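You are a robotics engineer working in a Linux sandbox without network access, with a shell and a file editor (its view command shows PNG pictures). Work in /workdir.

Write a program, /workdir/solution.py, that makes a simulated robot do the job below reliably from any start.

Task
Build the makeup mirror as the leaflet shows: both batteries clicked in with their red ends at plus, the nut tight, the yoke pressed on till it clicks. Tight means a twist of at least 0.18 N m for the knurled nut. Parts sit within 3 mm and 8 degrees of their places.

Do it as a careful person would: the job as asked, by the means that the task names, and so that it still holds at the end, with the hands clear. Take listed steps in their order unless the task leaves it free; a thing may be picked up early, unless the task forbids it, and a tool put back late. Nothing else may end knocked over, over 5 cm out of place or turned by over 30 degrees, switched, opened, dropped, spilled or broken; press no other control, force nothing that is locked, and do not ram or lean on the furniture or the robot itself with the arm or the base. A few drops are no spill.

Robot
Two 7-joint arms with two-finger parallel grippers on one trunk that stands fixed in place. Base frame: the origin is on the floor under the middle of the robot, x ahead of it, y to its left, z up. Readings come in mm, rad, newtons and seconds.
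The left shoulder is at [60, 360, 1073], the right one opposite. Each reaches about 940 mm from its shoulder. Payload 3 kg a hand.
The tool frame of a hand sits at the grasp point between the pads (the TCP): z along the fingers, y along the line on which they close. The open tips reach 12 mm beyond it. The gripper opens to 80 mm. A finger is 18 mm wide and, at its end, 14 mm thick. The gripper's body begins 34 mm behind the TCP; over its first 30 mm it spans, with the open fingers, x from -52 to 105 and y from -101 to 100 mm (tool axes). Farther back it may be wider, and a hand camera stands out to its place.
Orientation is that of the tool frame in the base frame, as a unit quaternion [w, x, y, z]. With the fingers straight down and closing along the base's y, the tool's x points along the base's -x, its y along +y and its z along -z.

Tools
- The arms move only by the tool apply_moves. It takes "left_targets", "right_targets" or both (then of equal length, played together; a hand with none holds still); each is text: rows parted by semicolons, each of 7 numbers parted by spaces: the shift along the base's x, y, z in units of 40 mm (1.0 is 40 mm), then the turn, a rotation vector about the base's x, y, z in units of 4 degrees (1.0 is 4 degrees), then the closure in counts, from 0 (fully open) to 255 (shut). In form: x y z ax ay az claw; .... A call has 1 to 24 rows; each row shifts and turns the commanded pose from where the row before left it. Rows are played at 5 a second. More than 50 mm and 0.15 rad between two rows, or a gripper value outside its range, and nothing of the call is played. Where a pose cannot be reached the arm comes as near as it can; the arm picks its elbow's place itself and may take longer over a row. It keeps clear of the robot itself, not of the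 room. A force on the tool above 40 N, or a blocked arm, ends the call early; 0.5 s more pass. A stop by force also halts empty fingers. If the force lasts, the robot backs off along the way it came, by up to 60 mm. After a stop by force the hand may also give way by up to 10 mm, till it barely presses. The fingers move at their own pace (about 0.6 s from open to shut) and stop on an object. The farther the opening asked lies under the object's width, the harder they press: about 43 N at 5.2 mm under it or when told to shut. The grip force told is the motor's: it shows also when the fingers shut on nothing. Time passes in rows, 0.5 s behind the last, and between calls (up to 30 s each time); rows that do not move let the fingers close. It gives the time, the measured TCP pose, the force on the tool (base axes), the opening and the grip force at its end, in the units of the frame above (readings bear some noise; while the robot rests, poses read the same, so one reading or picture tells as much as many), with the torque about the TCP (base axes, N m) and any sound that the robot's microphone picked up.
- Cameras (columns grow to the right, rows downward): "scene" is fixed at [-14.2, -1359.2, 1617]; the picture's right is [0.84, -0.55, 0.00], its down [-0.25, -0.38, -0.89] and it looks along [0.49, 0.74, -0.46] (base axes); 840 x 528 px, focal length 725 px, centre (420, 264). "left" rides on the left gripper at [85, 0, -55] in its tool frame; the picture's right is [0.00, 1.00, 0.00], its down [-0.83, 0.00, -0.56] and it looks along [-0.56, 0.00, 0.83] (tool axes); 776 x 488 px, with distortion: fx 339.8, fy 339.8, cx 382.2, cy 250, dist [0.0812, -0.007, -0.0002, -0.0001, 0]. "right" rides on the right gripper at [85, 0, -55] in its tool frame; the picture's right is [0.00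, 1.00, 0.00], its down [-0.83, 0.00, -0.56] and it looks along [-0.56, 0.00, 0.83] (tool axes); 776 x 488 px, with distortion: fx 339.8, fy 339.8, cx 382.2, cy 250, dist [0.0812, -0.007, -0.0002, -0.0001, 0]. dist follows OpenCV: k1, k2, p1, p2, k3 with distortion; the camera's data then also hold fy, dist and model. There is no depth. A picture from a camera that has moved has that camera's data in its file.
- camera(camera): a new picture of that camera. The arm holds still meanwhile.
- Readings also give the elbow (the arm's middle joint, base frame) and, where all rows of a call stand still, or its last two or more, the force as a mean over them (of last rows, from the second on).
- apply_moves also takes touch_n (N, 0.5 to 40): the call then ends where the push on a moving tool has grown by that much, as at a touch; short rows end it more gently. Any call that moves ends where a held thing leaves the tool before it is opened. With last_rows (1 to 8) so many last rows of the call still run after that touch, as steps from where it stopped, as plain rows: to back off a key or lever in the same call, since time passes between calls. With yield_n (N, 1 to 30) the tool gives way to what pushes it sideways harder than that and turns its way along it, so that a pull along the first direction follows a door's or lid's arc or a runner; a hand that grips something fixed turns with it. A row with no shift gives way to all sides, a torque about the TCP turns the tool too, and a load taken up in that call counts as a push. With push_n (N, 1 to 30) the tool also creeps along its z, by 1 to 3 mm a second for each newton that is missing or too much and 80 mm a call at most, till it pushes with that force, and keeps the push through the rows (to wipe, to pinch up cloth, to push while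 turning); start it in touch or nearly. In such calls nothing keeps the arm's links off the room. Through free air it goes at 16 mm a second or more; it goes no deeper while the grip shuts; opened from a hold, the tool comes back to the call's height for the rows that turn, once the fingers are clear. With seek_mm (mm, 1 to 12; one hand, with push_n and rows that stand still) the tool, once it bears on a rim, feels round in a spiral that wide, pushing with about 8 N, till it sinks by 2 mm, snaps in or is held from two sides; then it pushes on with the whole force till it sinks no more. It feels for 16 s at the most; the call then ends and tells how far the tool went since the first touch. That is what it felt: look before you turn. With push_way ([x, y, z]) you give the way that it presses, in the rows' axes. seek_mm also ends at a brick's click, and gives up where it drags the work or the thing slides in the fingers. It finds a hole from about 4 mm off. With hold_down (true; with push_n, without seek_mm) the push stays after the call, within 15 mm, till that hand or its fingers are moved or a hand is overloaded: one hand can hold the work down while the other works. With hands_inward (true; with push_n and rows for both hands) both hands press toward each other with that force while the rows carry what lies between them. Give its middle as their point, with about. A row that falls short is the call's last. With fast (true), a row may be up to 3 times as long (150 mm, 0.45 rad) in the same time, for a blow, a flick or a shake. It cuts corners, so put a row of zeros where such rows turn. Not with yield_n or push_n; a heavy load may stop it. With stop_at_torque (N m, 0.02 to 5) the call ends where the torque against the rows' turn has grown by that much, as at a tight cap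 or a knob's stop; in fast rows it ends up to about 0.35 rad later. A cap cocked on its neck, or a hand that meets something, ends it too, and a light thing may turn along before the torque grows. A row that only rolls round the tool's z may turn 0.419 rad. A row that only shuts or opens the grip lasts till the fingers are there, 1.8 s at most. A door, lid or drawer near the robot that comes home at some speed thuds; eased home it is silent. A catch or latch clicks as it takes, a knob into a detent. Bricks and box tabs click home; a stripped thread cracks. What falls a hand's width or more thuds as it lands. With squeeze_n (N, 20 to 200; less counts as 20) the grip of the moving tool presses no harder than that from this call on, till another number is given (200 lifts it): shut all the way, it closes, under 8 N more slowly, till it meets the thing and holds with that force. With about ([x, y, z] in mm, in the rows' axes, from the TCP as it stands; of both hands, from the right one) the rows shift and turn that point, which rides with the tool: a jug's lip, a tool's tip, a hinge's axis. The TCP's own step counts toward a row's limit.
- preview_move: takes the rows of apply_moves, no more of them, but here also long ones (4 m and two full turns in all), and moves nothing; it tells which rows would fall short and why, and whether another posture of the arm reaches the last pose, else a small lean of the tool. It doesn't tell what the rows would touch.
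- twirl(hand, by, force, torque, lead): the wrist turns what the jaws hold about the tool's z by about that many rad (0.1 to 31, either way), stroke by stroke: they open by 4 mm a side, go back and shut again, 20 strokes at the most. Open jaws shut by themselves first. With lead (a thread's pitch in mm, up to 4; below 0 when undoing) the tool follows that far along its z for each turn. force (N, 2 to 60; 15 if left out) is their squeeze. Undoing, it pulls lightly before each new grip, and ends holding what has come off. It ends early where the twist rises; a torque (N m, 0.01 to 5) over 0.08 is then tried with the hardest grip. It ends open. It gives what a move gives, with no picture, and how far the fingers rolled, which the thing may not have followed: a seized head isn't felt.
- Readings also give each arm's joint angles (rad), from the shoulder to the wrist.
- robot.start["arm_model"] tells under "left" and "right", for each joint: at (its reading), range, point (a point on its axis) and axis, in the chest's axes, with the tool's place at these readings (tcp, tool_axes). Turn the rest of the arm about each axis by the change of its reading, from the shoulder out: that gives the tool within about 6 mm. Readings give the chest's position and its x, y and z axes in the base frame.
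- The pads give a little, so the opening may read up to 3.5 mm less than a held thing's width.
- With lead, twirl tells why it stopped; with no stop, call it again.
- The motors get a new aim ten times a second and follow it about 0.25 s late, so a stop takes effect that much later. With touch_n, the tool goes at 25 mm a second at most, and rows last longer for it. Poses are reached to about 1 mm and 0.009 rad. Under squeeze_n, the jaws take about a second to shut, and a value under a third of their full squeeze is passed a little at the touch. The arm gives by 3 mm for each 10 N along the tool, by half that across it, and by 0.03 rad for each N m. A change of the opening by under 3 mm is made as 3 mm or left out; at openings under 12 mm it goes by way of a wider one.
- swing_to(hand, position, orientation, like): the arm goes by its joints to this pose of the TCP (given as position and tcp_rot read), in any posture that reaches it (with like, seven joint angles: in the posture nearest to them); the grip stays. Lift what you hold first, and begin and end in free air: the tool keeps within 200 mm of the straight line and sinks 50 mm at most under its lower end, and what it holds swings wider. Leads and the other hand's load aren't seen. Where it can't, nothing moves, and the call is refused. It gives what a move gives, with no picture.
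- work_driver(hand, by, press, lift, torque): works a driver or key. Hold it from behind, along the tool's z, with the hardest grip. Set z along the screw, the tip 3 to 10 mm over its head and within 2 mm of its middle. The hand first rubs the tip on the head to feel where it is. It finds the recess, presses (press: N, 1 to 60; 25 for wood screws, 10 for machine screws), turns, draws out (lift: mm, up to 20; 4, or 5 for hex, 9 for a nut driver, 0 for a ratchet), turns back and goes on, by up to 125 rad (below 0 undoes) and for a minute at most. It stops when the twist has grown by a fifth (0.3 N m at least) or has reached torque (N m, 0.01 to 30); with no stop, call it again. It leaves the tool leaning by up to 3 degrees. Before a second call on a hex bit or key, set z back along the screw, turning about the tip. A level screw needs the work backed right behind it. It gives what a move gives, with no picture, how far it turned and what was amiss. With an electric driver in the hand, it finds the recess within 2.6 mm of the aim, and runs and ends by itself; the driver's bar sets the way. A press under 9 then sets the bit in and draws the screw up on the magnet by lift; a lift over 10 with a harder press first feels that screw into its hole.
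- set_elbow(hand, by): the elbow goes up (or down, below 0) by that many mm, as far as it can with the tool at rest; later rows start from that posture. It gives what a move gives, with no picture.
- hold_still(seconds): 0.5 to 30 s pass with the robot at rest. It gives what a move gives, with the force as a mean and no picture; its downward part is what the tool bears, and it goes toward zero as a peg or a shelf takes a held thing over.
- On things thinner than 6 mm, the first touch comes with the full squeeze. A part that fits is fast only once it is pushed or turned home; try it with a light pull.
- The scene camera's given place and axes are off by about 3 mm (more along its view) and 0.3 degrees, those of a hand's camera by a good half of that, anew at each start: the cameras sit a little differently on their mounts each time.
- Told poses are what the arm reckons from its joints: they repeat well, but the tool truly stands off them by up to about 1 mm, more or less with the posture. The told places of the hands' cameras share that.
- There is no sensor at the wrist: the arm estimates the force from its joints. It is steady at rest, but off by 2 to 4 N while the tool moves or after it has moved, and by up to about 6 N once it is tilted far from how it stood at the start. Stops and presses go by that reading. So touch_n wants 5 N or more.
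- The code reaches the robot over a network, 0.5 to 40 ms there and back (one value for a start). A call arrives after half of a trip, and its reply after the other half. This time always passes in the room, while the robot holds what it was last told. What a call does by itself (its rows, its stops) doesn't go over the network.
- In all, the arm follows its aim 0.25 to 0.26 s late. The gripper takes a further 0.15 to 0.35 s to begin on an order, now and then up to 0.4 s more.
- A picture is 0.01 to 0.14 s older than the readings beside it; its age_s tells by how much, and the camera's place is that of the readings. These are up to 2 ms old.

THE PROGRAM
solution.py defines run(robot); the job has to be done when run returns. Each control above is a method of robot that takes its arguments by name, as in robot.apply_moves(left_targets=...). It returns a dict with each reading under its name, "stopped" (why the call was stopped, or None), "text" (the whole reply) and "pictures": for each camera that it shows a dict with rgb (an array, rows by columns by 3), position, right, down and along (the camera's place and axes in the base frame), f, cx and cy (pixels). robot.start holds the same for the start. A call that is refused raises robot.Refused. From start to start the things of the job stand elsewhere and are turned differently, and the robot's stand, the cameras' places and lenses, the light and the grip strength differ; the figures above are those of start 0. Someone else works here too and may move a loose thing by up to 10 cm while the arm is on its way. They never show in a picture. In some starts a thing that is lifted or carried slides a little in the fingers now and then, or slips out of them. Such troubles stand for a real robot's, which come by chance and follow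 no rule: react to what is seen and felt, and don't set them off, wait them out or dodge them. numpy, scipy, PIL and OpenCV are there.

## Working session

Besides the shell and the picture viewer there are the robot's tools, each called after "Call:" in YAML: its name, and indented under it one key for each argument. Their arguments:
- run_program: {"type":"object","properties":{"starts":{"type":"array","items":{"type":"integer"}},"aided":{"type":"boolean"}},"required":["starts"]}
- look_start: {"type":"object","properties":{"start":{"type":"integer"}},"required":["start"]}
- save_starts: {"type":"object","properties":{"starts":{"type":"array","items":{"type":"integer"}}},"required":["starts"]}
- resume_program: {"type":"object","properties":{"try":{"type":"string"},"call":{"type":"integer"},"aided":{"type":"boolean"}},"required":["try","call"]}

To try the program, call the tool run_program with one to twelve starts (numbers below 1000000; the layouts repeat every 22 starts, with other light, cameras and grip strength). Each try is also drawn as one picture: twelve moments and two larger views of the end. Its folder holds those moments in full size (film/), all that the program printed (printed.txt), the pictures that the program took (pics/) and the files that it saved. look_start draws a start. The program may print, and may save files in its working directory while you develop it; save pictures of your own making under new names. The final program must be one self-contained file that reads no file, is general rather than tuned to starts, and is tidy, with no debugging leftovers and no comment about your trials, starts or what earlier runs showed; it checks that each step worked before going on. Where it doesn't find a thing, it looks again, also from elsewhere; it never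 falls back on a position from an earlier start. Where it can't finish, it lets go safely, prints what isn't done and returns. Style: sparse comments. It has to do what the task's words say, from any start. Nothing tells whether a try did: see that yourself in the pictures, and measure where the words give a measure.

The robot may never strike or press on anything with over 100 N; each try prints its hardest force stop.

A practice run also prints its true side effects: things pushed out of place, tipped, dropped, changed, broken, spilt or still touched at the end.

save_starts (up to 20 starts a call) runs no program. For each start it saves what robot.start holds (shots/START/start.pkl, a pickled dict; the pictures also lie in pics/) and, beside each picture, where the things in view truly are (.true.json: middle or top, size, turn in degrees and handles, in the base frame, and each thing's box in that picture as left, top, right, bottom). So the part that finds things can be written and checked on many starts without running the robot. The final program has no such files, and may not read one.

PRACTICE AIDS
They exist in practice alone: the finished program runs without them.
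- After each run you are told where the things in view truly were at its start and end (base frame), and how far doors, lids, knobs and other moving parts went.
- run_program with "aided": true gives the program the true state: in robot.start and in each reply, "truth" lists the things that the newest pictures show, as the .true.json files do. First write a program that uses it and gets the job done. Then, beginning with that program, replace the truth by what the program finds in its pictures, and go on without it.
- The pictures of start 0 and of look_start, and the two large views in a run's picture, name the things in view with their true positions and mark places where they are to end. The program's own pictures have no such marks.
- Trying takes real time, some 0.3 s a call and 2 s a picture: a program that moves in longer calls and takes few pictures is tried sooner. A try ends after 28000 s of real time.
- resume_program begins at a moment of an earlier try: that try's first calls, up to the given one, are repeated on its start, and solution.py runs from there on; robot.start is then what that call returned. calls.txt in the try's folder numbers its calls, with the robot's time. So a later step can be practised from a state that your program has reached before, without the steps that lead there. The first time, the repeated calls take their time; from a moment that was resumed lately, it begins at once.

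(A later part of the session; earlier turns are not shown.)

```bash
cd /workdir; cat > /tmp/t.py <<'E'
import json,pickle
import numpy as np
for s in range(40):
    th={}
    for c in ['scene','left','right']:
        for t in json.load(open(f'shots/{s}/pics/000_{c}.true.json'))['things']:
            th[(t['name'],tuple(t['centre']))]=t
    st=pickle.load(open(f'shots/{s}/start.pkl','rb'))
    print('==',s,st['left_position'],st['right_position'],st['chest position'],st['pictures']['scene']['position'],st['pictures']['scene']['f'],st['pictures']['left']['f'])
    if s<24:
      for k,t in sorted(th.items()): print('   ',t['name'],t['centre'],t['size'],t['yaw'],t['tilt'],t['foot_top_z'],{a:b for a,b in t.items() if a not in('name','centre','size','yaw','tilt','foot_top_z','box')} or '')
E
python3 /tmp/t.py
python3 -c "
from PIL import Image
for k in range(2):
  W=Image.new('RGB',(840*3,528*4))
  for i in range(12):
    W.paste(Image.open(f'shots/{k*12+i}/pics/000_scene.png'),((i%3)*840,(i//3)*528))
  W.save(f'/tmp/m{k}.png')
"
```

```text
== 0 [616.3, 176.7, 1062.2] [444.9, -256.2, 1091.4] [0.1, 0.1, 1073.0] [  -14.2 -1359.2  1617. ] 725.3 339.8
    battery [648.0, 5.0, 755.0] [50.0, 14.0, 14.0] -93.0 9 [747.0, 763.0] 
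    battery [692.0, 3.0, 755.0] [50.0, 14.0, 14.0] 87.0 9 [747.0, 763.0] 
    battery cover [863.0, 87.0, 759.0] [130.0, 130.0, 39.0] 119.0 0 [740.0, 779.0] 
    battery rest [670.0, 4.0, 746.0] [90.0, 80.0, 13.0] -93.0 0 [740.0, 753.0] 
    column [647.0, -167.0, 752.0] [22.0, 22.0, 25.0] -60.0 0 [740.0, 765.0] 
    knurled nut [702.0, 102.0, 746.0] [32.0, 32.0, 12.0] 33.0 0 [740.0, 752.0] 
    mirror base [769.0, -129.0, 794.0] [130.0, 130.0, 109.0] 3.0 0 [740.0, 849.0] 
    mirror head [913.0, -521.0, 813.0] [144.0, 16.0, 116.0] -76.0 0 [755.0, 871.0] 
    yoke [637.0, -433.0, 797.0] [153.0, 22.0, 91.0] -58.0 0 [752.0, 843.0] 
    yoke rest [637.0, -433.0, 752.0] [80.0, 80.0, 25.0] -58.0 0 [740.0, 765.0] 
== 1 [407.8, 45.9, 1112.5] [694.5, -359.5, 979.5] [0.1, 0.1, 1072.9] [ -828.8 -2796.8  1846. ] 725.3 339.8
    battery [575.0, -55.0, 755.0] [50.0, 14.0, 14.0] -98.0 9 [747.0, 763.0] 
    battery [619.0, -61.0, 755.0] [50.0, 14.0, 14.0] 82.0 9 [747.0, 763.0] 
    battery cover [739.0, -45.0, 759.0] [130.0, 130.0, 39.0] 89.0 0 [740.0, 779.0] 
    battery rest [597.0, -58.0, 746.0] [90.0, 80.0, 13.0] -98.0 0 [740.0, 753.0] 
    column [512.0, -134.0, 752.0] [22.0, 22.0, 25.0] 14.0 0 [740.0, 765.0] 
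    knurled nut [547.0, 40.0, 746.0] [32.0, 32.0, 12.0] -175.0 0 [740.0, 752.0] 
    mirror base [669.0, -235.0, 794.0] [130.0, 130.0, 109.0] -49.0 0 [740.0, 849.0] 
    mirror head [798.0, -518.0, 813.0] [144.0, 16.0, 116.0] -57.0 0 [755.0, 871.0] 
    mirror rest [798.0, -518.0, 779.0] [170.0, 80.0, 79.0] -57.0 0 [740.0, 819.0] 
    yoke [644.0, -562.0, 797.0] [153.0, 22.0, 91.0] -73.0 0 [752.0, 843.0] 
    yoke rest [644.0, -562.0, 752.0] [80.0, 80.0, 25.0] -73.0 0 [740.0, 765.0] 
== 2 [470.3, 229.5, 1132.4] [584.6, -284.4, 1042.6] [0.0, -0.1, 1073.2] [  187.  -1638.3  1796.8] 725.3 339.8
    battery [485.0, 14.0, 755.0] [50.0, 14.0, 14.0] -94.0 9 [747.0, 763.0] 
    battery [529.0, 10.0, 755.0] [50.0, 14.0, 14.0] 86.0 9 [747.0, 763.0] 
    battery cover [643.0, 217.0, 759.0] [130.0, 130.0, 39.0] 168.0 0 [740.0, 779.0] 
    battery rest [507.0, 12.0, 746.0] [90.0, 80.0, 13.0] -94.0 0 [740.0, 753.0] 
    column [597.0, -88.0, 752.0] [22.0, 22.0, 25.0] -48.0 0 [740.0, 765.0] 
    knurled nut [756.0, 86.0, 746.0] [32.0, 32.0, 12.0] 45.0 0 [740.0, 752.0] 
    mirror base [740.0, -76.0, 794.0] [130.0, 130.0, 109.0] -114.0 0 [740.0, 849.0] 
    mirror head [770.0, -533.0, 813.0] [144.0, 16.0, 116.0] -81.0 0 [755.0, 871.0] 
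    mirror rest [770.0, -533.0, 779.0] [170.0, 80.0, 79.0] -81.0 0 [740.0, 819.0] 
    yoke [582.0, -342.0, 797.0] [153.0, 22.0, 91.0] -100.0 0 [752.0, 843.0] 
    yoke rest [582.0, -342.0, 752.0] [80.0, 80.0, 25.0] -100.0 0 [740.0, 765.0] 
== 3 [539.7, 161.5, 1129.4] [585.9, -341.2, 1069.8] [-0.2, 0.1, 1072.9] [ -470.9 -1484.9  1817.6] 725.3 339.8
    battery [552.0, -18.0, 755.0] [50.0, 14.0, 14.0] -90.0 9 [747.0, 763.0] 
    battery [596.0, -18.0, 755.0] [50.0, 14.0, 14.0] 90.0 9 [747.0, 763.0] 
    battery cover [723.0, 16.0, 759.0] [130.0, 130.0, 39.0] -101.0 0 [740.0, 779.0] 
    battery rest [574.0, -18.0, 746.0] [90.0, 80.0, 13.0] -90.0 0 [740.0, 753.0] 
    column [566.0, -121.0, 752.0] [22.0, 22.0, 25.0] 26.0 0 [740.0, 765.0] 
    knurled nut [590.0, 173.0, 746.0] [32.0, 32.0, 12.0] -120.0 0 [740.0, 752.0] 
    mirror base [674.0, -212.0, 794.0] [130.0, 130.0, 109.0] -101.0 0 [740.0, 849.0] 
    mirror head [774.0, -492.0, 813.0] [144.0, 16.0, 116.0] -81.0 0 [755.0, 871.0] 
    mirror rest [774.0, -492.0, 779.0] [170.0, 80.0, 79.0] -81.0 0 [740.0, 819.0] 
    yoke [596.0, -417.0, 797.0] [153.0, 22.0, 91.0] -103.0 0 [752.0, 843.0] 
    yoke rest [596.0, -417.0, 752.0] [80.0, 80.0, 25.0] -103.0 0 [740.0, 765.0] 
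== 4 [544.5, 114.9, 1064.7] [510.5, -291.6, 1070.8] [0.1, -0.1, 1072.9] [ -176.6 -1740.8  1840.8] 725.3 339.8
    battery [578.0, 15.0, 755.0] [50.0, 14.0, 14.0] -103.0 9 [747.0, 763.0] 
    battery [621.0, 5.0, 755.0] [50.0, 14.0, 14.0] 77.0 9 [747.0, 763.0] 
    battery cover [770.0, 29.0, 759.0] [130.0, 130.0, 39.0] -105.0 0 [740.0, 779.0] 
    battery rest [600.0, 10.0, 746.0] [90.0, 80.0, 13.0] -103.0 0 [740.0, 753.0] 
    column [610.0, -154.0, 752.0] [22.0, 22.0, 25.0] -73.0 0 [740.0, 765.0] 
    knurled nut [738.0, 306.0, 746.0] [32.0, 32.0, 12.0] -164.0 0 [740.0, 752.0] 
    mirror base [767.0, -266.0, 794.0] [130.0, 130.0, 109.0] -167.0 0 [740.0, 849.0] 
    mirror head [787.0, -490.0, 813.0] [144.0, 16.0, 116.0] -59.0 0 [755.0, 871.0] 
    yoke [613.0, -415.0, 797.0] [153.0, 22.0, 91.0] -116.0 0 [752.0, 843.0] 
    yoke rest [613.0, -415.0, 752.0] [80.0, 80.0, 25.0] -116.0 0 [740.0, 765.0] 
== 5 [560.7, 179.4, 1088.5] [694.8, -360.4, 1088.4] [0.1, 0.1, 1073.0] [  421.6 -3375.4  1856.9] 725.3 339.8
    battery [596.0, -61.0, 755.0] [50.0, 14.0, 14.0] -86.0 9 [747.0, 763.0] 
    battery [640.0, -57.0, 755.0] [50.0, 14.0, 14.0] 94.0 9 [747.0, 763.0] 
    battery cover [837.0, -140.0, 759.0] [130.0, 130.0, 39.0] -176.0 0 [740.0, 779.0] 
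    battery rest [618.0, -59.0, 746.0] [90.0, 80.0, 13.0] -86.0 0 [740.0, 753.0] 
    column [763.0, -1.0, 752.0] [22.0, 22.0, 25.0] 67.0 0 [740.0, 765.0] 
    knurled nut [753.0, 88.0, 746.0] [32.0, 32.0, 12.0] -50.0 0 [740.0, 752.0] 
    mirror base [666.0, -227.0, 794.0] [130.0, 130.0, 109.0] -177.0 0 [740.0, 849.0] 
    mirror head [953.0, -515.0, 813.0] [144.0, 16.0, 116.0] -89.0 0 [755.0, 871.0] 
    yoke [733.0, -456.0, 797.0] [153.0, 22.0, 91.0] -106.0 0 [752.0, 843.0] 
    yoke rest [733.0, -456.0, 752.0] [80.0, 80.0, 25.0] -106.0 0 [740.0, 765.0] 
== 6 [585.1, 333.0, 1082.4] [512.5, -170.3, 1123.7] [0.0, -0.1, 1073.1] [  190.2 -1001.   1645.8] 725.3 339.8
    battery [620.0, 74.0, 755.0] [50.0, 14.0, 14.0] -82.0 9 [747.0, 763.0] 
    battery [664.0, 81.0, 755.0] [50.0, 14.0, 14.0] 98.0 9 [747.0, 763.0] 
    battery cover [853.0, 37.0, 759.0] [130.0, 130.0, 39.0] 128.0 0 [740.0, 779.0] 
    battery rest [642.0, 78.0, 746.0] [90.0, 80.0, 13.0] -82.0 0 [740.0, 753.0] 
    column [664.0, 167.0, 752.0] [22.0, 22.0, 25.0] -121.0 0 [740.0, 765.0] 
    knurled nut [654.0, 258.0, 746.0] [32.0, 32.0, 12.0] -157.0 0 [740.0, 752.0] 
    mirror base [791.0, -170.0, 794.0] [130.0, 130.0, 109.0] 149.0 0 [740.0, 849.0] 
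    mirror head [960.0, -403.0, 813.0] [144.0, 16.0, 116.0] -62.0 0 [755.0, 871.0] 
    yoke [625.0, -434.0, 797.0] [153.0, 22.0, 91.0] -86.0 0 [752.0, 843.0] 
== 7 [622.0, 272.0, 1072.3] [502.4, -243.8, 1124.3] [0.1, 0.2, 1073.1] [ -81.8   -5.6 1518.9] 339.2 339.8
    battery [663.0, 19.0, 755.0] [50.0, 14.0, 14.0] -53.0 9 [747.0, 763.0] 
    battery [698.0, 45.0, 755.0] [50.0, 14.0, 14.0] 127.0 9 [747.0, 763.0] 
    battery cover [680.0, 264.0, 759.0] [130.0, 130.0, 39.0] 67.0 0 [740.0, 779.0] 
    battery rest [680.0, 32.0, 746.0] [90.0, 80.0, 13.0] -53.0 0 [740.0, 753.0] 
    column [785.0, 50.0, 752.0] [22.0, 22.0, 25.0] 140.0 0 [740.0, 765.0] 
    knurled nut [548.0, 128.0, 746.0] [32.0, 32.0, 12.0] 151.0 0 [740.0, 752.0] 
    mirror base [783.0, -191.0, 794.0] [130.0, 130.0, 109.0] -130.0 0 [740.0, 849.0] 
    mirror head [837.0, -406.0, 813.0] [144.0, 16.0, 116.0] -69.0 0 [755.0, 871.0] 
    mirror leaflet [967.0, 179.0, 873.0] [420.0, 193.0, 265.0] -100.0 0 [740.0, 1005.0] 
    yoke [582.0, -273.0, 797.0] [153.0, 22.0, 91.0] -78.0 0 [752.0, 843.0] 
    yoke rest [582.0, -273.0, 752.0] [80.0, 80.0, 25.0] -78.0 0 [740.0, 765.0] 
== 8 [503.1, 175.4, 1040.0] [585.0, -267.5, 1057.4] [-0.1, -0.0, 1073.1] [ -83.3   -5.1 1516.3] 430.5 339.8
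    battery [527.0, 0.0, 755.0] [50.0, 14.0, 14.0] -106.0 9 [747.0, 763.0] 
    battery [570.0, -12.0, 755.0] [50.0, 14.0, 14.0] 74.0 9 [747.0, 763.0] 
    battery cover [755.0, 148.0, 759.0] [130.0, 130.0, 39.0] 139.0 0 [740.0, 779.0] 
    battery rest [548.0, -6.0, 746.0] [90.0, 80.0, 13.0] -106.0 0 [740.0, 753.0] 
    column [738.0, -12.0, 752.0] [22.0, 22.0, 25.0] -43.0 0 [740.0, 765.0] 
    knurled nut [677.0, 328.0, 746.0] [32.0, 32.0, 12.0] 160.0 0 [740.0, 752.0] 
    mirror base [692.0, -198.0, 794.0] [130.0, 130.0, 109.0] 173.0 0 [740.0, 849.0] 
    mirror head [838.0, -478.0, 813.0] [144.0, 16.0, 116.0] -123.0 0 [755.0, 871.0] 
    mirror rest [838.0, -478.0, 779.0] [170.0, 80.0, 79.0] -123.0 0 [740.0, 819.0] 
    yoke [633.0, -388.0, 797.0] [153.0, 22.0, 91.0] -59.0 0 [752.0, 843.0] 
    yoke rest [633.0, -388.0, 752.0] [80.0, 80.0, 25.0] -59.0 0 [740.0, 765.0] 
== 9 [534.7, 326.0, 1121.8] [573.9, -152.3, 1132.0] [0.0, 0.0, 1073.1] [ -194.7 -3016.3  1952.1] 725.3 339.8
    battery [555.0, 45.0, 755.0] [50.0, 14.0, 14.0] -78.0 9 [747.0, 763.0] 
    battery [598.0, 54.0, 755.0] [50.0, 14.0, 14.0] 102.0 9 [747.0, 763.0] 
    battery cover [753.0, 308.0, 759.0] [130.0, 130.0, 39.0] -115.0 0 [740.0, 779.0] 
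    battery rest [576.0, 50.0, 746.0] [90.0, 80.0, 13.0] -78.0 0 [740.0, 753.0] 
    column [672.0, -52.0, 752.0] [22.0, 22.0, 25.0] -177.0 0 [740.0, 765.0] 
    knurled nut [594.0, 299.0, 746.0] [32.0, 32.0, 12.0] 47.0 0 [740.0, 752.0] 
    mirror base [770.0, 76.0, 794.0] [130.0, 130.0, 109.0] -2.0 0 [740.0, 849.0] 
    mirror head [730.0, -387.0, 813.0] [144.0, 16.0, 116.0] -94.0 0 [755.0, 871.0] 
    yoke [586.0, -416.0, 797.0] [153.0, 22.0, 91.0] -89.0 0 [752.0, 843.0] 
== 10 [532.0, 93.7, 1027.9] [488.7, -231.9, 1117.9] [-0.0, -0.0, 1073.0] [  84.2 -950.2 1488.8] 725.3 339.8
    battery [571.0, 15.0, 755.0] [50.0, 14.0, 14.0] -94.0 9 [747.0, 763.0] 
    battery [615.0, 12.0, 755.0] [50.0, 14.0, 14.0] 86.0 9 [747.0, 763.0] 
    battery cover [781.0, 86.0, 759.0] [130.0, 130.0, 39.0] 95.0 0 [740.0, 779.0] 
    battery rest [593.0, 14.0, 746.0] [90.0, 80.0, 13.0] -94.0 0 [740.0, 753.0] 
    column [643.0, -235.0, 752.0] [22.0, 22.0, 25.0] 101.0 0 [740.0, 765.0] 
    knurled nut [667.0, 197.0, 746.0] [32.0, 32.0, 12.0] 63.0 0 [740.0, 752.0] 
    mirror base [738.0, -209.0, 794.0] [130.0, 130.0, 109.0] 2.0 0 [740.0, 849.0] 
    mirror head [847.0, -400.0, 813.0] [144.0, 16.0, 116.0] -98.0 0 [755.0, 871.0] 
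    yoke [610.0, -363.0, 797.0] [153.0, 22.0, 91.0] -118.0 0 [752.0, 843.0] 
    yoke rest [610.0, -363.0, 752.0] [80.0, 80.0, 25.0] -118.0 0 [740.0, 765.0] 
== 11 [619.5, 237.2, 1122.2] [624.8, -242.5, 1080.9] [0.1, 0.0, 1072.9] [ -86.2  -19.7 1515.2] 376.0 339.8
    battery [586.0, 112.0, 755.0] [50.0, 14.0, 14.0] -106.0 9 [747.0, 763.0] 
    battery [629.0, 101.0, 755.0] [50.0, 14.0, 14.0] 74.0 9 [747.0, 763.0] 
    battery cover [500.0, -159.0, 759.0] [130.0, 130.0, 39.0] 17.0 0 [740.0, 779.0] 
    battery rest [607.0, 106.0, 746.0] [90.0, 80.0, 13.0] -106.0 0 [740.0, 753.0] 
    column [675.0, 206.0, 752.0] [22.0, 22.0, 25.0] 72.0 0 [740.0, 765.0] 
    knurled nut [576.0, 224.0, 746.0] [32.0, 32.0, 12.0] -29.0 0 [740.0, 752.0] 
    mirror base [691.0, -214.0, 794.0] [130.0, 130.0, 109.0] -147.0 0 [740.0, 849.0] 
    mirror head [704.0, -482.0, 813.0] [144.0, 16.0, 116.0] -88.0 0 [755.0, 871.0] 
    mirror leaflet [918.0, 128.0, 873.0] [420.0, 193.0, 265.0] -95.0 0 [740.0, 1005.0] 
    mirror rest [704.0, -482.0, 779.0] [170.0, 80.0, 79.0] -88.0 0 [740.0, 819.0] 
    yoke [542.0, -436.0, 797.0] [153.0, 22.0, 91.0] -104.0 0 [752.0, 843.0] 
    yoke rest [542.0, -436.0, 752.0] [80.0, 80.0, 25.0] -104.0 0 [740.0, 765.0] 
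== 12 [462.4, 222.8, 1125.3] [523.4, -304.0, 1033.6] [0.1, -0.1, 1073.0] [ -84.8  -12.  1514.9] 364.2 339.8
    battery [629.0, 100.0, 755.0] [50.0, 14.0, 14.0] -119.0 9 [747.0, 763.0] 
    battery [667.0, 78.0, 755.0] [50.0, 14.0, 14.0] 61.0 9 [747.0, 763.0] 
    battery cover [699.0, 260.0, 759.0] [130.0, 130.0, 39.0] -5.0 0 [740.0, 779.0] 
    battery rest [648.0, 89.0, 746.0] [90.0, 80.0, 13.0] -119.0 0 [740.0, 753.0] 
    column [637.0, -59.0, 752.0] [22.0, 22.0, 25.0] -178.0 0 [740.0, 765.0] 
    knurled nut [525.0, 222.0, 746.0] [32.0, 32.0, 12.0] 68.0 0 [740.0, 752.0] 
    mirror base [698.0, -190.0, 794.0] [130.0, 130.0, 109.0] -177.0 0 [740.0, 849.0] 
    mirror head [695.0, -435.0, 813.0] [144.0, 16.0, 116.0] -62.0 0 [755.0, 871.0] 
    mirror rest [695.0, -435.0, 779.0] [170.0, 80.0, 79.0] -62.0 0 [740.0, 819.0] 
    yoke [525.0, -286.0, 797.0] [153.0, 22.0, 91.0] -98.0 0 [752.0, 843.0] 
    yoke rest [525.0, -286.0, 752.0] [80.0, 80.0, 25.0] -98.0 0 [740.0, 765.0] 
== 13 [471.9, 301.0, 1096.9] [658.2, -175.8, 1076.8] [-0.2, -0.3, 1073.0] [-8.2000e+01 -1.0000e+00  1.5184e+03] 326.7 339.8
    battery [633.0, 33.0, 755.0] [50.0, 14.0, 14.0] -62.0 9 [747.0, 763.0] 
    battery [672.0, 53.0, 755.0] [50.0, 14.0, 14.0] 118.0 9 [747.0, 763.0] 
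    battery cover [860.0, 74.0, 759.0] [130.0, 130.0, 39.0] 101.0 0 [740.0, 779.0] 
    battery rest [653.0, 43.0, 746.0] [90.0, 80.0, 13.0] -62.0 0 [740.0, 753.0] 
    column [631.0, 170.0, 752.0] [22.0, 22.0, 25.0] -17.0 0 [740.0, 765.0] 
    knurled nut [678.0, 314.0, 746.0] [32.0, 32.0, 12.0] -11.0 0 [740.0, 752.0] 
    mirror base [781.0, -97.0, 794.0] [130.0, 130.0, 109.0] -90.0 0 [740.0, 849.0] 
    mirror head [842.0, -460.0, 813.0] [144.0, 16.0, 116.0] -58.0 0 [755.0, 871.0] 
    yoke [627.0, -371.0, 797.0] [153.0, 22.0, 91.0] -58.0 0 [752.0, 843.0] 
    yoke rest [627.0, -371.0, 752.0] [80.0, 80.0, 25.0] -58.0 0 [740.0, 765.0] 
== 14 [653.3, 176.3, 1072.4] [554.1, -345.9, 1095.2] [-0.0, -0.0, 1073.1] [ -575.8 -1313.3  1834.8] 725.3 339.8
    battery [693.0, 65.0, 755.0] [50.0, 14.0, 14.0] -126.0 9 [747.0, 763.0] 
    battery [729.0, 39.0, 755.0] [50.0, 14.0, 14.0] 54.0 9 [747.0, 763.0] 
    battery cover [603.0, -152.0, 759.0] [130.0, 130.0, 39.0] -88.0 0 [740.0, 779.0] 
    battery rest [711.0, 52.0, 746.0] [90.0, 80.0, 13.0] -126.0 0 [740.0, 753.0] 
    column [784.0, -86.0, 752.0] [22.0, 22.0, 25.0] 49.0 0 [740.0, 765.0] 
    knurled nut [562.0, 210.0, 746.0] [32.0, 32.0, 12.0] 111.0 0 [740.0, 752.0] 
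    mirror base [772.0, -267.0, 794.0] [130.0, 130.0, 109.0] 180.0 0 [740.0, 849.0] 
    mirror head [831.0, -477.0, 813.0] [144.0, 16.0, 116.0] -90.0 0 [755.0, 871.0] 
    mirror leaflet [931.0, 174.0, 873.0] [420.0, 193.0, 265.0] -104.0 0 [740.0, 1005.0] 
    yoke [629.0, -481.0, 797.0] [153.0, 22.0, 91.0] -60.0 0 [752.0, 843.0] 
    yoke rest [629.0, -481.0, 752.0] [80.0, 80.0, 25.0] -60.0 0 [740.0, 765.0] 
== 15 [576.3, 197.1, 1034.6] [527.1, -202.6, 1120.2] [-0.0, 0.2, 1072.8] [ -83.4   -3.8 1515.9] 331.6 339.8
    battery [530.0, 31.0, 755.0] [50.0, 14.0, 14.0] -79.0 9 [747.0, 763.0] 
    battery [573.0, 39.0, 755.0] [50.0, 14.0, 14.0] 101.0 9 [747.0, 763.0] 
    battery cover [662.0, 231.0, 759.0] [130.0, 130.0, 39.0] -174.0 0 [740.0, 779.0] 
    battery rest [552.0, 35.0, 746.0] [90.0, 80.0, 13.0] -79.0 0 [740.0, 753.0] 
    column [655.0, 125.0, 752.0] [22.0, 22.0, 25.0] 28.0 0 [740.0, 765.0] 
    knurled nut [535.0, 229.0, 746.0] [32.0, 32.0, 12.0] 130.0 0 [740.0, 752.0] 
    mirror base [641.0, -152.0, 794.0] [130.0, 130.0, 109.0] -47.0 0 [740.0, 849.0] 
    mirror head [774.0, -482.0, 813.0] [144.0, 16.0, 116.0] -65.0 0 [755.0, 871.0] 
    yoke [609.0, -336.0, 797.0] [153.0, 22.0, 91.0] -109.0 0 [752.0, 843.0] 
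    yoke rest [609.0, -336.0, 752.0] [80.0, 80.0, 25.0] -109.0 0 [740.0, 765.0] 
== 16 [598.3, 177.1, 1122.8] [510.8, -275.8, 1101.1] [-0.1, -0.0, 1073.0] [ -199.6 -1000.5  2047.7] 725.3 339.8
    battery [648.0, 1.0, 755.0] [50.0, 14.0, 14.0] -81.0 9 [747.0, 763.0] 
    battery [692.0, 8.0, 755.0] [50.0, 14.0, 14.0] 99.0 9 [747.0, 763.0] 
    battery cover [805.0, 113.0, 759.0] [130.0, 130.0, 39.0] 173.0 0 [740.0, 779.0] 
    battery rest [670.0, 5.0, 746.0] [90.0, 80.0, 13.0] -81.0 0 [740.0, 753.0] 
    column [594.0, -128.0, 752.0] [22.0, 22.0, 25.0] 48.0 0 [740.0, 765.0] 
    knurled nut [693.0, 161.0, 746.0] [32.0, 32.0, 12.0] 55.0 0 [740.0, 752.0] 
    mirror base [803.0, -191.0, 794.0] [130.0, 130.0, 109.0] -25.0 0 [740.0, 849.0] 
    mirror head [883.0, -429.0, 813.0] [144.0, 16.0, 116.0] -120.0 0 [755.0, 871.0] 
    yoke [696.0, -512.0, 797.0] [153.0, 22.0, 91.0] -107.0 0 [752.0, 843.0] 
== 17 [567.9, 264.3, 1103.9] [657.0, -203.7, 1083.5] [-0.0, 0.1, 1072.9] [ -80.6   -3.1 1521.1] 411.1 339.8
    battery [611.0, 38.0, 755.0] [50.0, 14.0, 14.0] -67.0 9 [747.0, 763.0] 
    battery [652.0, 55.0, 755.0] [50.0, 14.0, 14.0] 113.0 9 [747.0, 763.0] 
    battery cover [803.0, 77.0, 759.0] [130.0, 130.0, 39.0] 129.0 0 [740.0, 779.0] 
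    battery rest [631.0, 47.0, 746.0] [90.0, 80.0, 13.0] -67.0 0 [740.0, 753.0] 
    column [684.0, 318.0, 752.0] [22.0, 22.0, 25.0] 145.0 0 [740.0, 765.0] 
    knurled nut [736.0, 288.0, 746.0] [32.0, 32.0, 12.0] 11.0 0 [740.0, 752.0] 
    mirror base [808.0, -117.0, 794.0] [130.0, 130.0, 109.0] -160.0 0 [740.0, 849.0] 
    mirror head [894.0, -333.0, 813.0] [144.0, 16.0, 116.0] -116.0 0 [755.0, 871.0] 
    mirror rest [894.0, -333.0, 779.0] [170.0, 80.0, 79.0] -116.0 0 [740.0, 819.0] 
    yoke [615.0, -342.0, 797.0] [153.0, 22.0, 91.0] -104.0 0 [752.0, 843.0] 
    yoke rest [615.0, -342.0, 752.0] [80.0, 80.0, 25.0] -104.0 0 [740.0, 765.0] 
== 18 [573.2, 166.4, 1044.3] [483.8, -266.6, 1061.9] [0.0, -0.0, 1072.9] [  419.1 -1296.5  1628.2] 725.3 339.8
    battery [679.0, -38.0, 755.0] [50.0, 14.0, 14.0] -126.0 9 [747.0, 763.0] 
    battery [715.0, -64.0, 755.0] [50.0, 14.0, 14.0] 54.0 9 [747.0, 763.0] 
    battery cover [728.0, 106.0, 759.0] [130.0, 130.0, 39.0] 170.0 0 [740.0, 779.0] 
    battery rest [697.0, -51.0, 746.0] [90.0, 80.0, 13.0] -126.0 0 [740.0, 753.0] 
    column [622.0, 82.0, 752.0] [22.0, 22.0, 25.0] 12.0 0 [740.0, 765.0] 
    knurled nut [621.0, 222.0, 746.0] [32.0, 32.0, 12.0] 83.0 0 [740.0, 752.0] 
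    mirror base [715.0, -262.0, 794.0] [130.0, 130.0, 109.0] -121.0 0 [740.0, 849.0] 
    mirror head [841.0, -520.0, 813.0] [144.0, 16.0, 116.0] -79.0 0 [755.0, 871.0] 
    yoke [667.0, -481.0, 797.0] [153.0, 22.0, 91.0] -88.0 0 [752.0, 843.0] 
    yoke rest [667.0, -481.0, 752.0] [80.0, 80.0, 25.0] -88.0 0 [740.0, 765.0] 
== 19 [613.6, 224.9, 1126.6] [643.4, -201.5, 1100.2] [-0.1, -0.1, 1072.9] [ 127.5 -971.8 1568.7] 725.3 339.8
    battery [590.0, 42.0, 755.0] [50.0, 14.0, 14.0] -63.0 9 [747.0, 763.0] 
    battery [629.0, 62.0, 755.0] [50.0, 14.0, 14.0] 117.0 9 [747.0, 763.0] 
    battery cover [776.0, 5.0, 759.0] [130.0, 130.0, 39.0] -39.0 0 [740.0, 779.0] 
    battery rest [609.0, 52.0, 746.0] [90.0, 80.0, 13.0] -63.0 0 [740.0, 753.0] 
    column [749.0, 159.0, 752.0] [22.0, 22.0, 25.0] -171.0 0 [740.0, 765.0] 
    knurled nut [670.0, 221.0, 746.0] [32.0, 32.0, 12.0] -30.0 0 [740.0, 752.0] 
    mirror base [777.0, -179.0, 794.0] [130.0, 130.0, 109.0] -93.0 0 [740.0, 849.0] 
    mirror head [775.0, -379.0, 813.0] [144.0, 16.0, 116.0] -102.0 0 [755.0, 871.0] 
    mirror rest [775.0, -379.0, 779.0] [170.0, 80.0, 79.0] -102.0 0 [740.0, 819.0] 
    yoke [573.0, -418.0, 797.0] [153.0, 22.0, 91.0] -90.0 0 [752.0, 843.0] 
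    yoke rest [573.0, -418.0, 752.0] [80.0, 80.0, 25.0] -90.0 0 [740.0, 765.0] 
== 20 [520.4, 224.4, 1090.5] [583.3, -272.9, 1032.7] [-0.2, 0.0, 1073.0] [  154.2 -1521.6  1629.8] 725.3 339.8
    battery [608.0, 49.0, 755.0] [50.0, 14.0, 14.0] -112.0 9 [747.0, 763.0] 
    battery [649.0, 32.0, 755.0] [50.0, 14.0, 14.0] 68.0 9 [747.0, 763.0] 
    battery cover [631.0, 263.0, 759.0] [130.0, 130.0, 39.0] -31.0 0 [740.0, 779.0] 
    battery rest [628.0, 41.0, 746.0] [90.0, 80.0, 13.0] -112.0 0 [740.0, 753.0] 
    column [730.0, 2.0, 752.0] [22.0, 22.0, 25.0] -144.0 0 [740.0, 765.0] 
    knurled nut [779.0, 102.0, 746.0] [32.0, 32.0, 12.0] -126.0 0 [740.0, 752.0] 
    mirror base [704.0, -151.0, 794.0] [130.0, 130.0, 109.0] -80.0 0 [740.0, 849.0] 
    mirror head [816.0, -497.0, 813.0] [144.0, 16.0, 116.0] -88.0 0 [755.0, 871.0] 
    mirror rest [816.0, -497.0, 779.0] [170.0, 80.0, 79.0] -88.0 0 [740.0, 819.0] 
    yoke [651.0, -500.0, 797.0] [153.0, 22.0, 91.0] -59.0 0 [752.0, 843.0] 
    yoke rest [651.0, -500.0, 752.0] [80.0, 80.0, 25.0] -59.0 0 [740.0, 765.0] 
== 21 [628.0, 243.3, 1043.4] [541.0, -191.5, 1094.9] [-0.0, -0.0, 1072.9] [ -82.    -5.4 1518.5] 314.4 339.8
    battery [671.0, 82.0, 755.0] [50.0, 14.0, 14.0] -105.0 9 [747.0, 763.0] 
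    battery [714.0, 70.0, 755.0] [50.0, 14.0, 14.0] 75.0 9 [747.0, 763.0] 
    battery cover [718.0, 243.0, 759.0] [130.0, 130.0, 39.0] 43.0 0 [740.0, 779.0] 
    battery rest [693.0, 76.0, 746.0] [90.0, 80.0, 13.0] -105.0 0 [740.0, 753.0] 
    column [535.0, 231.0, 752.0] [22.0, 22.0, 25.0] 47.0 0 [740.0, 765.0] 
    knurled nut [546.0, 159.0, 746.0] [32.0, 32.0, 12.0] -25.0 0 [740.0, 752.0] 
    mirror base [733.0, -159.0, 794.0] [130.0, 130.0, 109.0] 57.0 0 [740.0, 849.0] 
    mirror head [750.0, -467.0, 813.0] [144.0, 16.0, 116.0] -80.0 0 [755.0, 871.0] 
    yoke [618.0, -383.0, 797.0] [153.0, 22.0, 91.0] -73.0 0 [752.0, 843.0] 
    yoke rest [618.0, -383.0, 752.0] [80.0, 80.0, 25.0] -73.0 0 [740.0, 765.0] 
== 22 [607.1, 244.9, 1094.4] [564.5, -321.5, 1080.6] [-0.0, -0.1, 1073.0] [ -81.7  -15.9 1521.7] 339.6 339.8
    battery [648.0, 5.0, 755.0] [50.0, 14.0, 14.0] -93.0 9 [747.0, 763.0] 
    battery [692.0, 3.0, 755.0] [50.0, 14.0, 14.0] 87.0 9 [747.0, 763.0] 
    battery cover [863.0, 87.0, 759.0] [130.0, 130.0, 39.0] 119.0 0 [740.0, 779.0] 
    battery rest [670.0, 4.0, 746.0] [90.0, 80.0, 13.0] -93.0 0 [740.0, 753.0] 
    column [647.0, -167.0, 752.0] [22.0, 22.0, 25.0] -60.0 0 [740.0, 765.0] 
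    knurled nut [702.0, 102.0, 746.0] [32.0, 32.0, 12.0] 33.0 0 [740.0, 752.0] 
    mirror base [769.0, -129.0, 794.0] [130.0, 130.0, 109.0] 3.0 0 [740.0, 849.0] 
    mirror head [913.0, -521.0, 813.0] [144.0, 16.0, 116.0] -76.0 0 [755.0, 871.0] 
    yoke [637.0, -433.0, 797.0] [153.0, 22.0, 91.0] -58.0 0 [752.0, 843.0] 
    yoke rest [637.0, -433.0, 752.0] [80.0, 80.0, 25.0] -58.0 0 [740.0, 765.0] 
== 23 [406.9, 58.5, 1069.9] [694.6, -359.4, 1070.0] [0.1, 0.2, 1073.1] [ -444.5 -2243.7  2100.7] 725.3 339.8
    battery [575.0, -55.0, 755.0] [50.0, 14.0, 14.0] -98.0 9 [747.0, 763.0] 
    battery [619.0, -61.0, 755.0] [50.0, 14.0, 14.0] 82.0 9 [747.0, 763.0] 
    battery cover [739.0, -45.0, 759.0] [130.0, 130.0, 39.0] 89.0 0 [740.0, 779.0] 
    battery rest [597.0, -58.0, 746.0] [90.0, 80.0, 13.0] -98.0 0 [740.0, 753.0] 
    column [512.0, -134.0, 752.0] [22.0, 22.0, 25.0] 14.0 0 [740.0, 765.0] 
    knurled nut [547.0, 40.0, 746.0] [32.0, 32.0, 12.0] -175.0 0 [740.0, 752.0] 
    mirror base [669.0, -235.0, 794.0] [130.0, 130.0, 109.0] -49.0 0 [740.0, 849.0] 
    mirror head [798.0, -518.0, 813.0] [144.0, 16.0, 116.0] -57.0 0 [755.0, 871.0] 
    mirror rest [798.0, -518.0, 779.0] [170.0, 80.0, 79.0] -57.0 0 [740.0, 819.0] 
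    yoke [644.0, -562.0, 797.0] [153.0, 22.0, 91.0] -73.0 0 [752.0, 843.0] 
    yoke rest [644.0, -562.0, 752.0] [80.0, 80.0, 25.0] -73.0 0 [740.0, 765.0] 
== 24 [622.9, 226.4, 1087.1] [472.7, -275.7, 1034.3] [-0.0, -0.0, 1073.0] [ -83.    -1.9 1516.5] 406.0 339.8
== 25 [587.7, 215.6, 1124.0] [495.0, -355.1, 1117.6] [0.1, 0.1, 1073.0] [ -83.7  -16.  1518. ] 430.5 339.8
== 26 [650.8, 160.0, 1066.5] [508.0, -261.3, 1097.3] [-0.1, 0.2, 1072.8] [ -289.6 -1625.7  1868.6] 725.3 339.8
== 27 [651.0, 170.4, 1049.6] [694.2, -359.3, 1049.2] [-0.0, 0.0, 1072.8] [ -82.9  -14.5 1519. ] 421.1 339.8
== 28 [608.5, 314.5, 1059.4] [590.7, -192.3, 1112.9] [0.0, -0.2, 1073.2] [ -83.   -15.1 1519.1] 418.0 339.8
== 29 [644.8, 209.1, 1109.5] [544.0, -239.8, 1083.8] [-0.1, 0.0, 1072.9] [ -82.8    4.5 1517. ] 320.3 339.8
== 30 [591.2, 225.6, 1040.3] [511.6, -184.1, 1062.2] [-0.1, 0.0, 1073.1] [ -83.7   -8.5 1516.1] 357.0 339.8
== 31 [561.2, 299.0, 1107.8] [570.7, -169.5, 1110.6] [-0.1, -0.0, 1072.9] [-8.1800e+01 -1.5000e+00  1.5187e+03] 357.1 339.8
== 32 [565.2, 112.6, 1043.0] [503.2, -358.7, 1069.6] [-0.1, -0.0, 1073.0] [ -82.5  -12.6 1519.3] 415.5 339.8
== 33 [587.9, 298.2, 1025.9] [639.9, -193.2, 1059.5] [0.0, -0.1, 1072.9] [ -87.7  -22.2 1514. ] 338.7 339.8
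== 34 [636.9, 283.2, 1059.0] [494.9, -260.2, 1044.1] [-0.1, 0.1, 1073.1] [ -230.6 -1720.3  1705.6] 725.3 339.8
== 35 [545.2, 349.3, 1043.0] [546.2, -221.1, 1040.1] [0.2, 0.0, 1073.1] [ -81.2   -6.1 1520.2] 353.8 339.8
== 36 [528.3, 174.9, 1038.6] [573.8, -301.8, 1027.2] [0.1, -0.1, 1073.2] [ -852.5 -1720.1  2025.7] 725.3 339.8
== 37 [509.8, 239.2, 1128.7] [656.1, -196.7, 1096.1] [-0.0, 0.1, 1073.1] [ -82.9   -4.3 1516.9] 353.9 339.8
== 38 [477.9, 195.8, 1089.3] [579.0, -357.5, 1107.0] [-0.1, -0.1, 1073.1] [ -664.1 -2026.9  1711.2] 725.3 339.8
== 39 [608.5, 282.4, 1063.0] [685.5, -131.9, 1090.6] [-0.1, 0.0, 1073.1] [ 261.5 -977.6 1695.4] 725.3 339.8
```

View /tmp/m0.png

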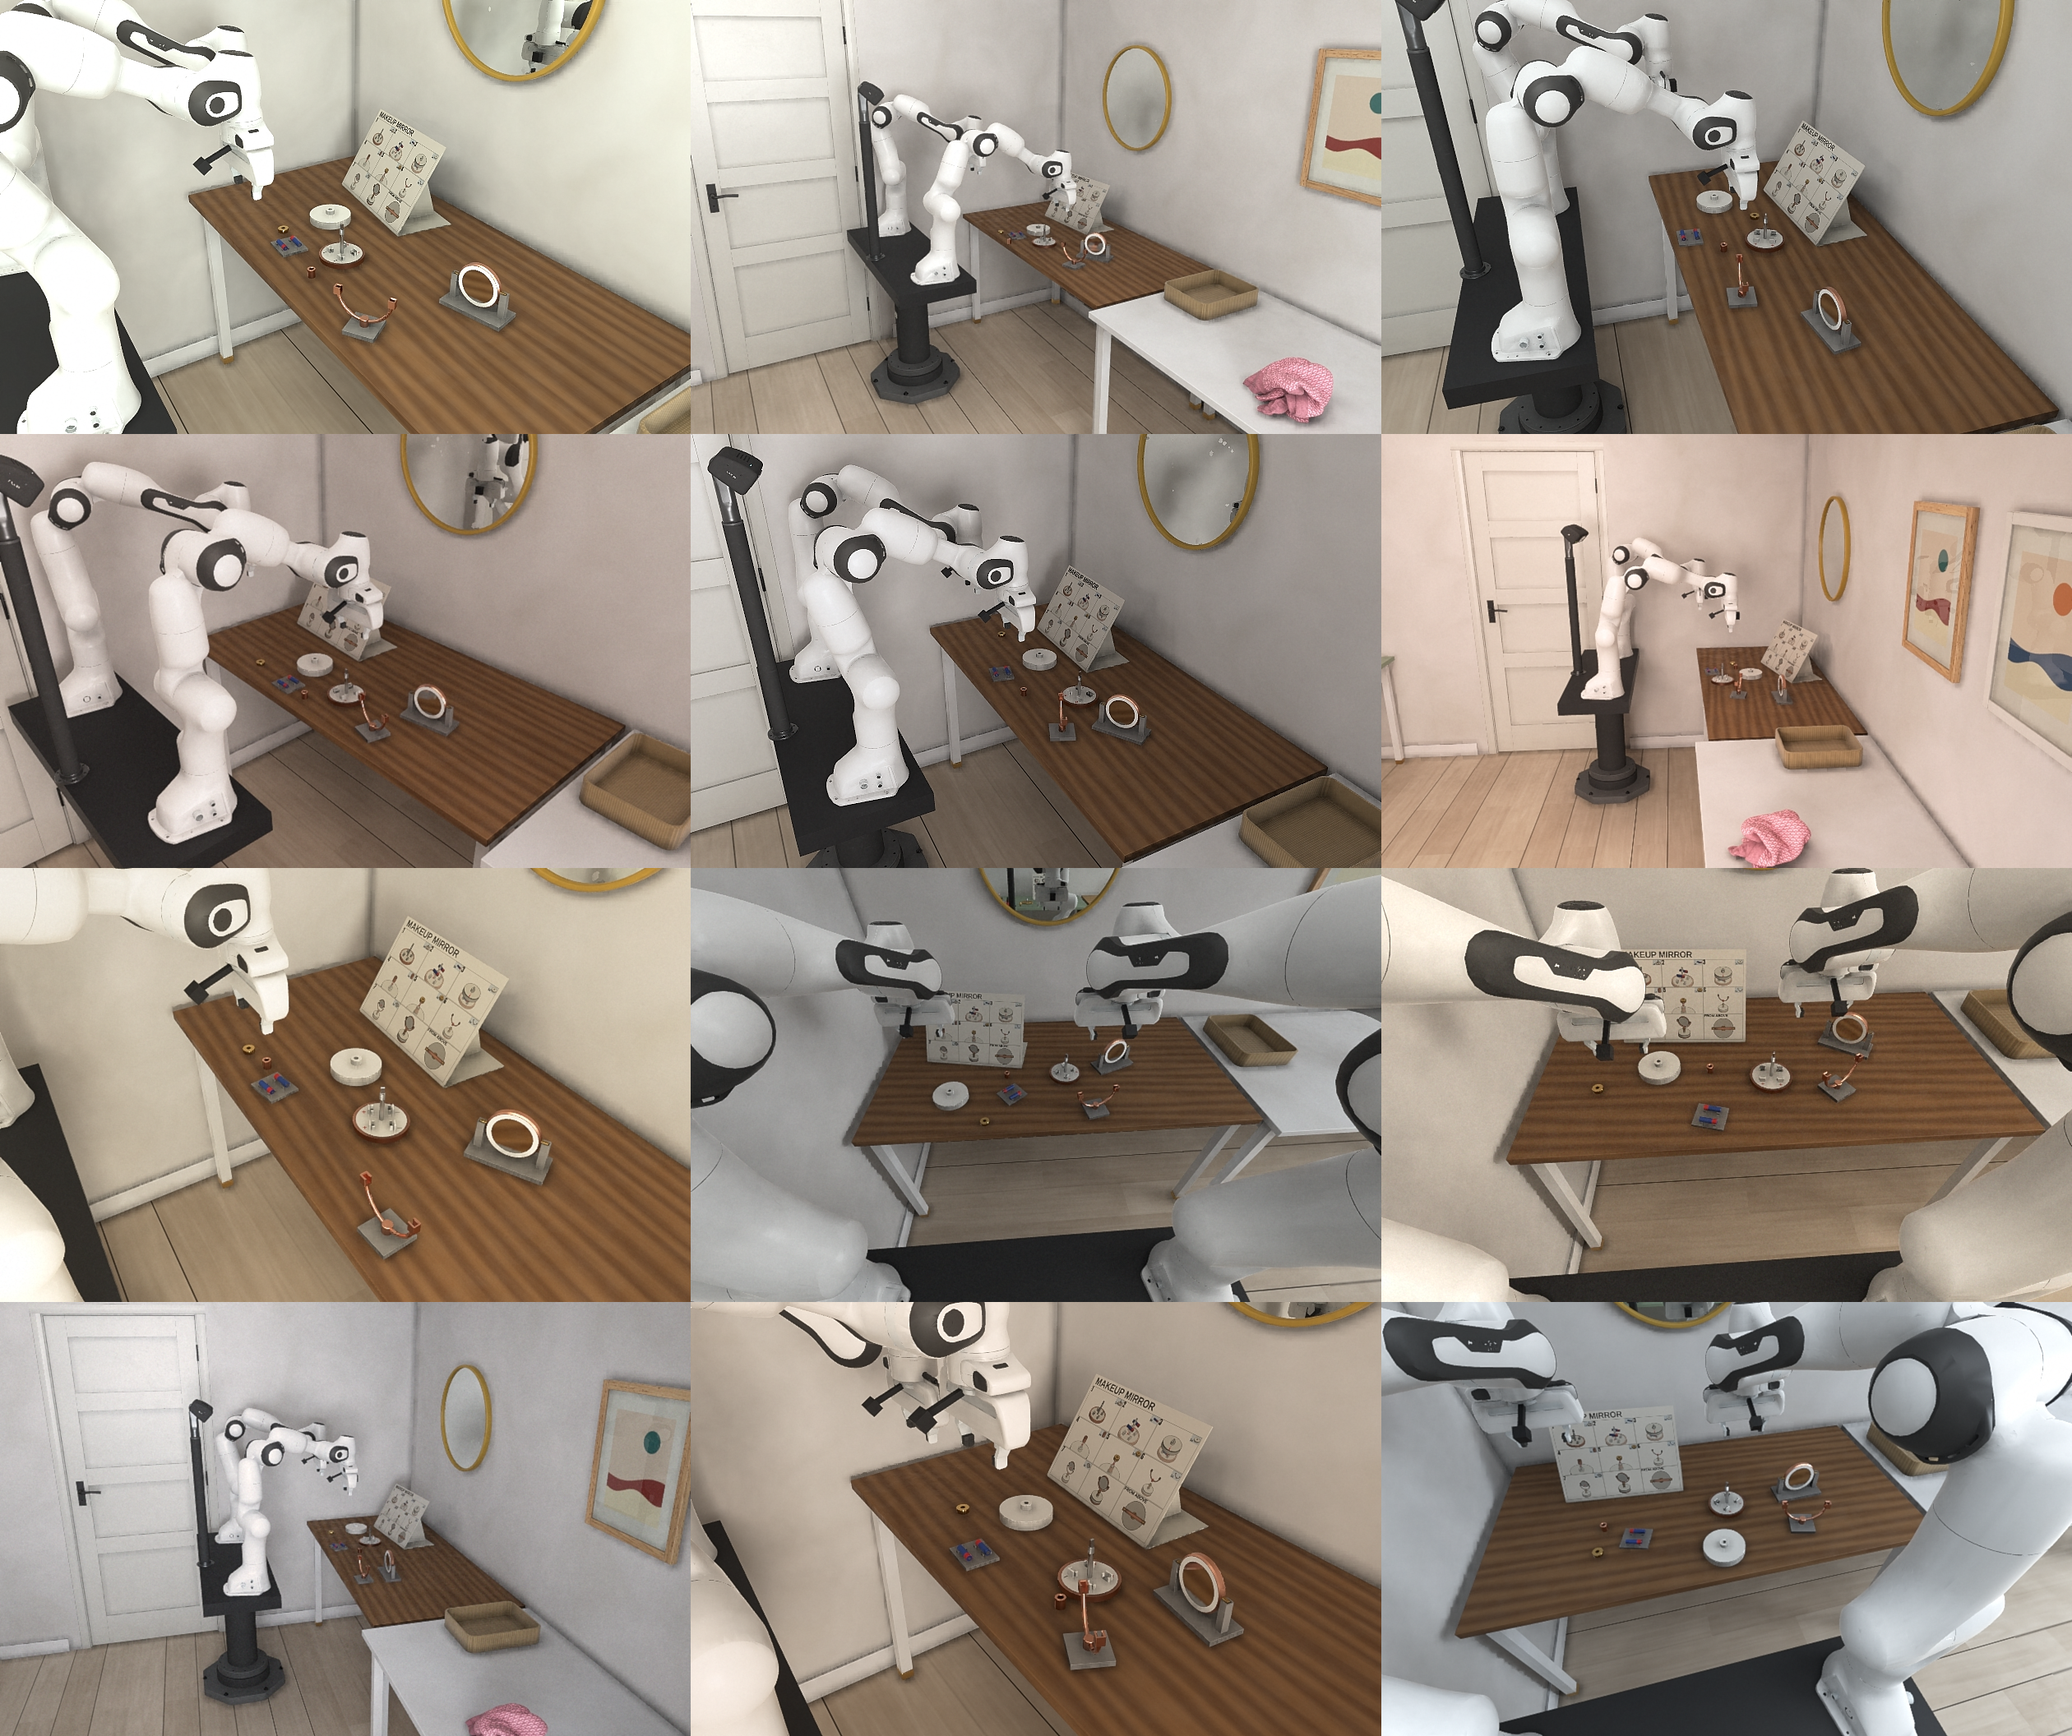

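```bash
mkdir -p /workdir/dev; cd /workdir; cat > dev/lib0.py <<'E'
import numpy as np, cv2, math
from scipy.spatial.transform import Rotation as Rot
DOWN=np.array([[-1.,0,0],[0,1,0],[0,0,-1]])
def Rz(d): return Rot.from_euler('z',d,degrees=True).as_matrix()
def Ry(d): return Rot.from_euler('y',d,degrees=True).as_matrix()
def Rx(d): return Rot.from_euler('x',d,degrees=True).as_matrix()
CAM=np.array([85.,0,-55]); LOOK=np.array([-0.5635,0,0.8261])
class Bot:
    def __init__(s,robot):
        s.r=robot; s.last=robot.start; s.claw={'left':0,'right':0}; s.n=0
    def pose(s,h):
        q=s.last[h+'_tcp_rot']
        return np.array(s.last[h+'_position'],float),Rot.from_quat([q[1],q[2],q[3],q[0]]).as_matrix()
    def rep(s,h,tag=''):
        l=s.last
        print(tag,'t',l['time_s'],l[h+'_position'],'F',l[h+'_ft_force'],'T',l[h+'_wrist_torque'],'w',l[h+'_grip_width'],l[h+'_finger_force'],'stop',l['stopped'],list(l.get('pictures',{}).keys()))
    def move(s,h,p=None,R=None,claw=None,step=40,astep=7,**kw):
        p0,R0=s.pose(h)
        p=p0 if p is None else np.array(p,float); R=R0 if R is None else R
        if claw is not None: s.claw[h]=claw
        d=p-p0; w=np.degrees(Rot.from_matrix(R@R0.T).as_rotvec())
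        n=max(1,math.ceil(np.linalg.norm(d)/step),math.ceil(np.linalg.norm(w)/astep))
        row=' '.join('%.4f'%v for v in list(d/40/n)+list(w/4/n))+' %d'%s.claw[h]
        while n>0:
            k=min(n,24); n-=k
            s.last=s.r.apply_moves(**{h+'_targets':';'.join([row]*k)},**kw)
            if s.last['stopped']: break
        return s.last
    def view(s,h,target,dist,yaw=0,pitch=0):
        R=Rz(yaw)@Ry(-pitch)@DOWN
        c=np.array(target)-R@LOOK*dist
        return c-R@CAM,R
    def snap(s,h):
        r=s.r.camera(camera=h); return r
E
cat dev/lib0.py > solution.py; cat >> solution.py <<'E'
def run(robot):
    b=Bot(robot)
    print(robot.start['truth'])
    def go(h,t,d,yaw=0,pitch=0,tag=''):
        p,R=b.view(h,t,d,yaw,pitch)
        b.move(h,p,R); b.rep(h,tag+str(p.round(1)))
        r=b.snap(h)
        return r
    r=go('left',[900,130,880],280,-5,25,'leaf')
    print(b.last['text']); print(r['text']); print(r.keys())
    for y in (250,130,10):
        for z,x in ((940,915),(850,865),(790,835)):
            go('left',[x+(y-130)*0.08,y,z],170,-5,20,'leaf')
    b.move('left',[600,250,950],DOWN)
    go('left',[607,106,750],150,0,0,'bat')
    go('left',[607,106,750],150,-60,0,'bat')
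    go('left',[607,106,750],170,-16,-34,'bat')
    go('left',[675,206,750],140,0,0,'col')
    go('left',[576,224,750],140,0,0,'nut')
    b.move('left',[500,300,1000],DOWN)
    go('right',[691,-214,790],220,0,0,'base')
    go('right',[691,-214,790],220,60,0,'base')
    go('right',[691,-214,790],220,33,-34,'base')
    go('right',[691,-214,800],200,33,20,'base')
    b.move('right',[500,-200,1000],DOWN)
    go('right',[500,-159,770],170,0,0,'cover')
    b.move('right',[500,-400,1000],DOWN)
    go('right',[542,-436,800],200,-14,0,'yoke')
    go('right',[542,-436,800],200,-14,-34,'yoke')
    go('right',[542,-436,800],200,50,0,'yoke')
    b.move('right',[600,-450,1000],DOWN)
    go('right',[704,-482,820],220,0,0,'head')
    go('right',[704,-482,820],220,0,-34,'head')
    go('right',[704,-482,820],220,60,0,'head')
    b.move('right',[600,-450,1000],DOWN)
E
```

```text
(no output)
```

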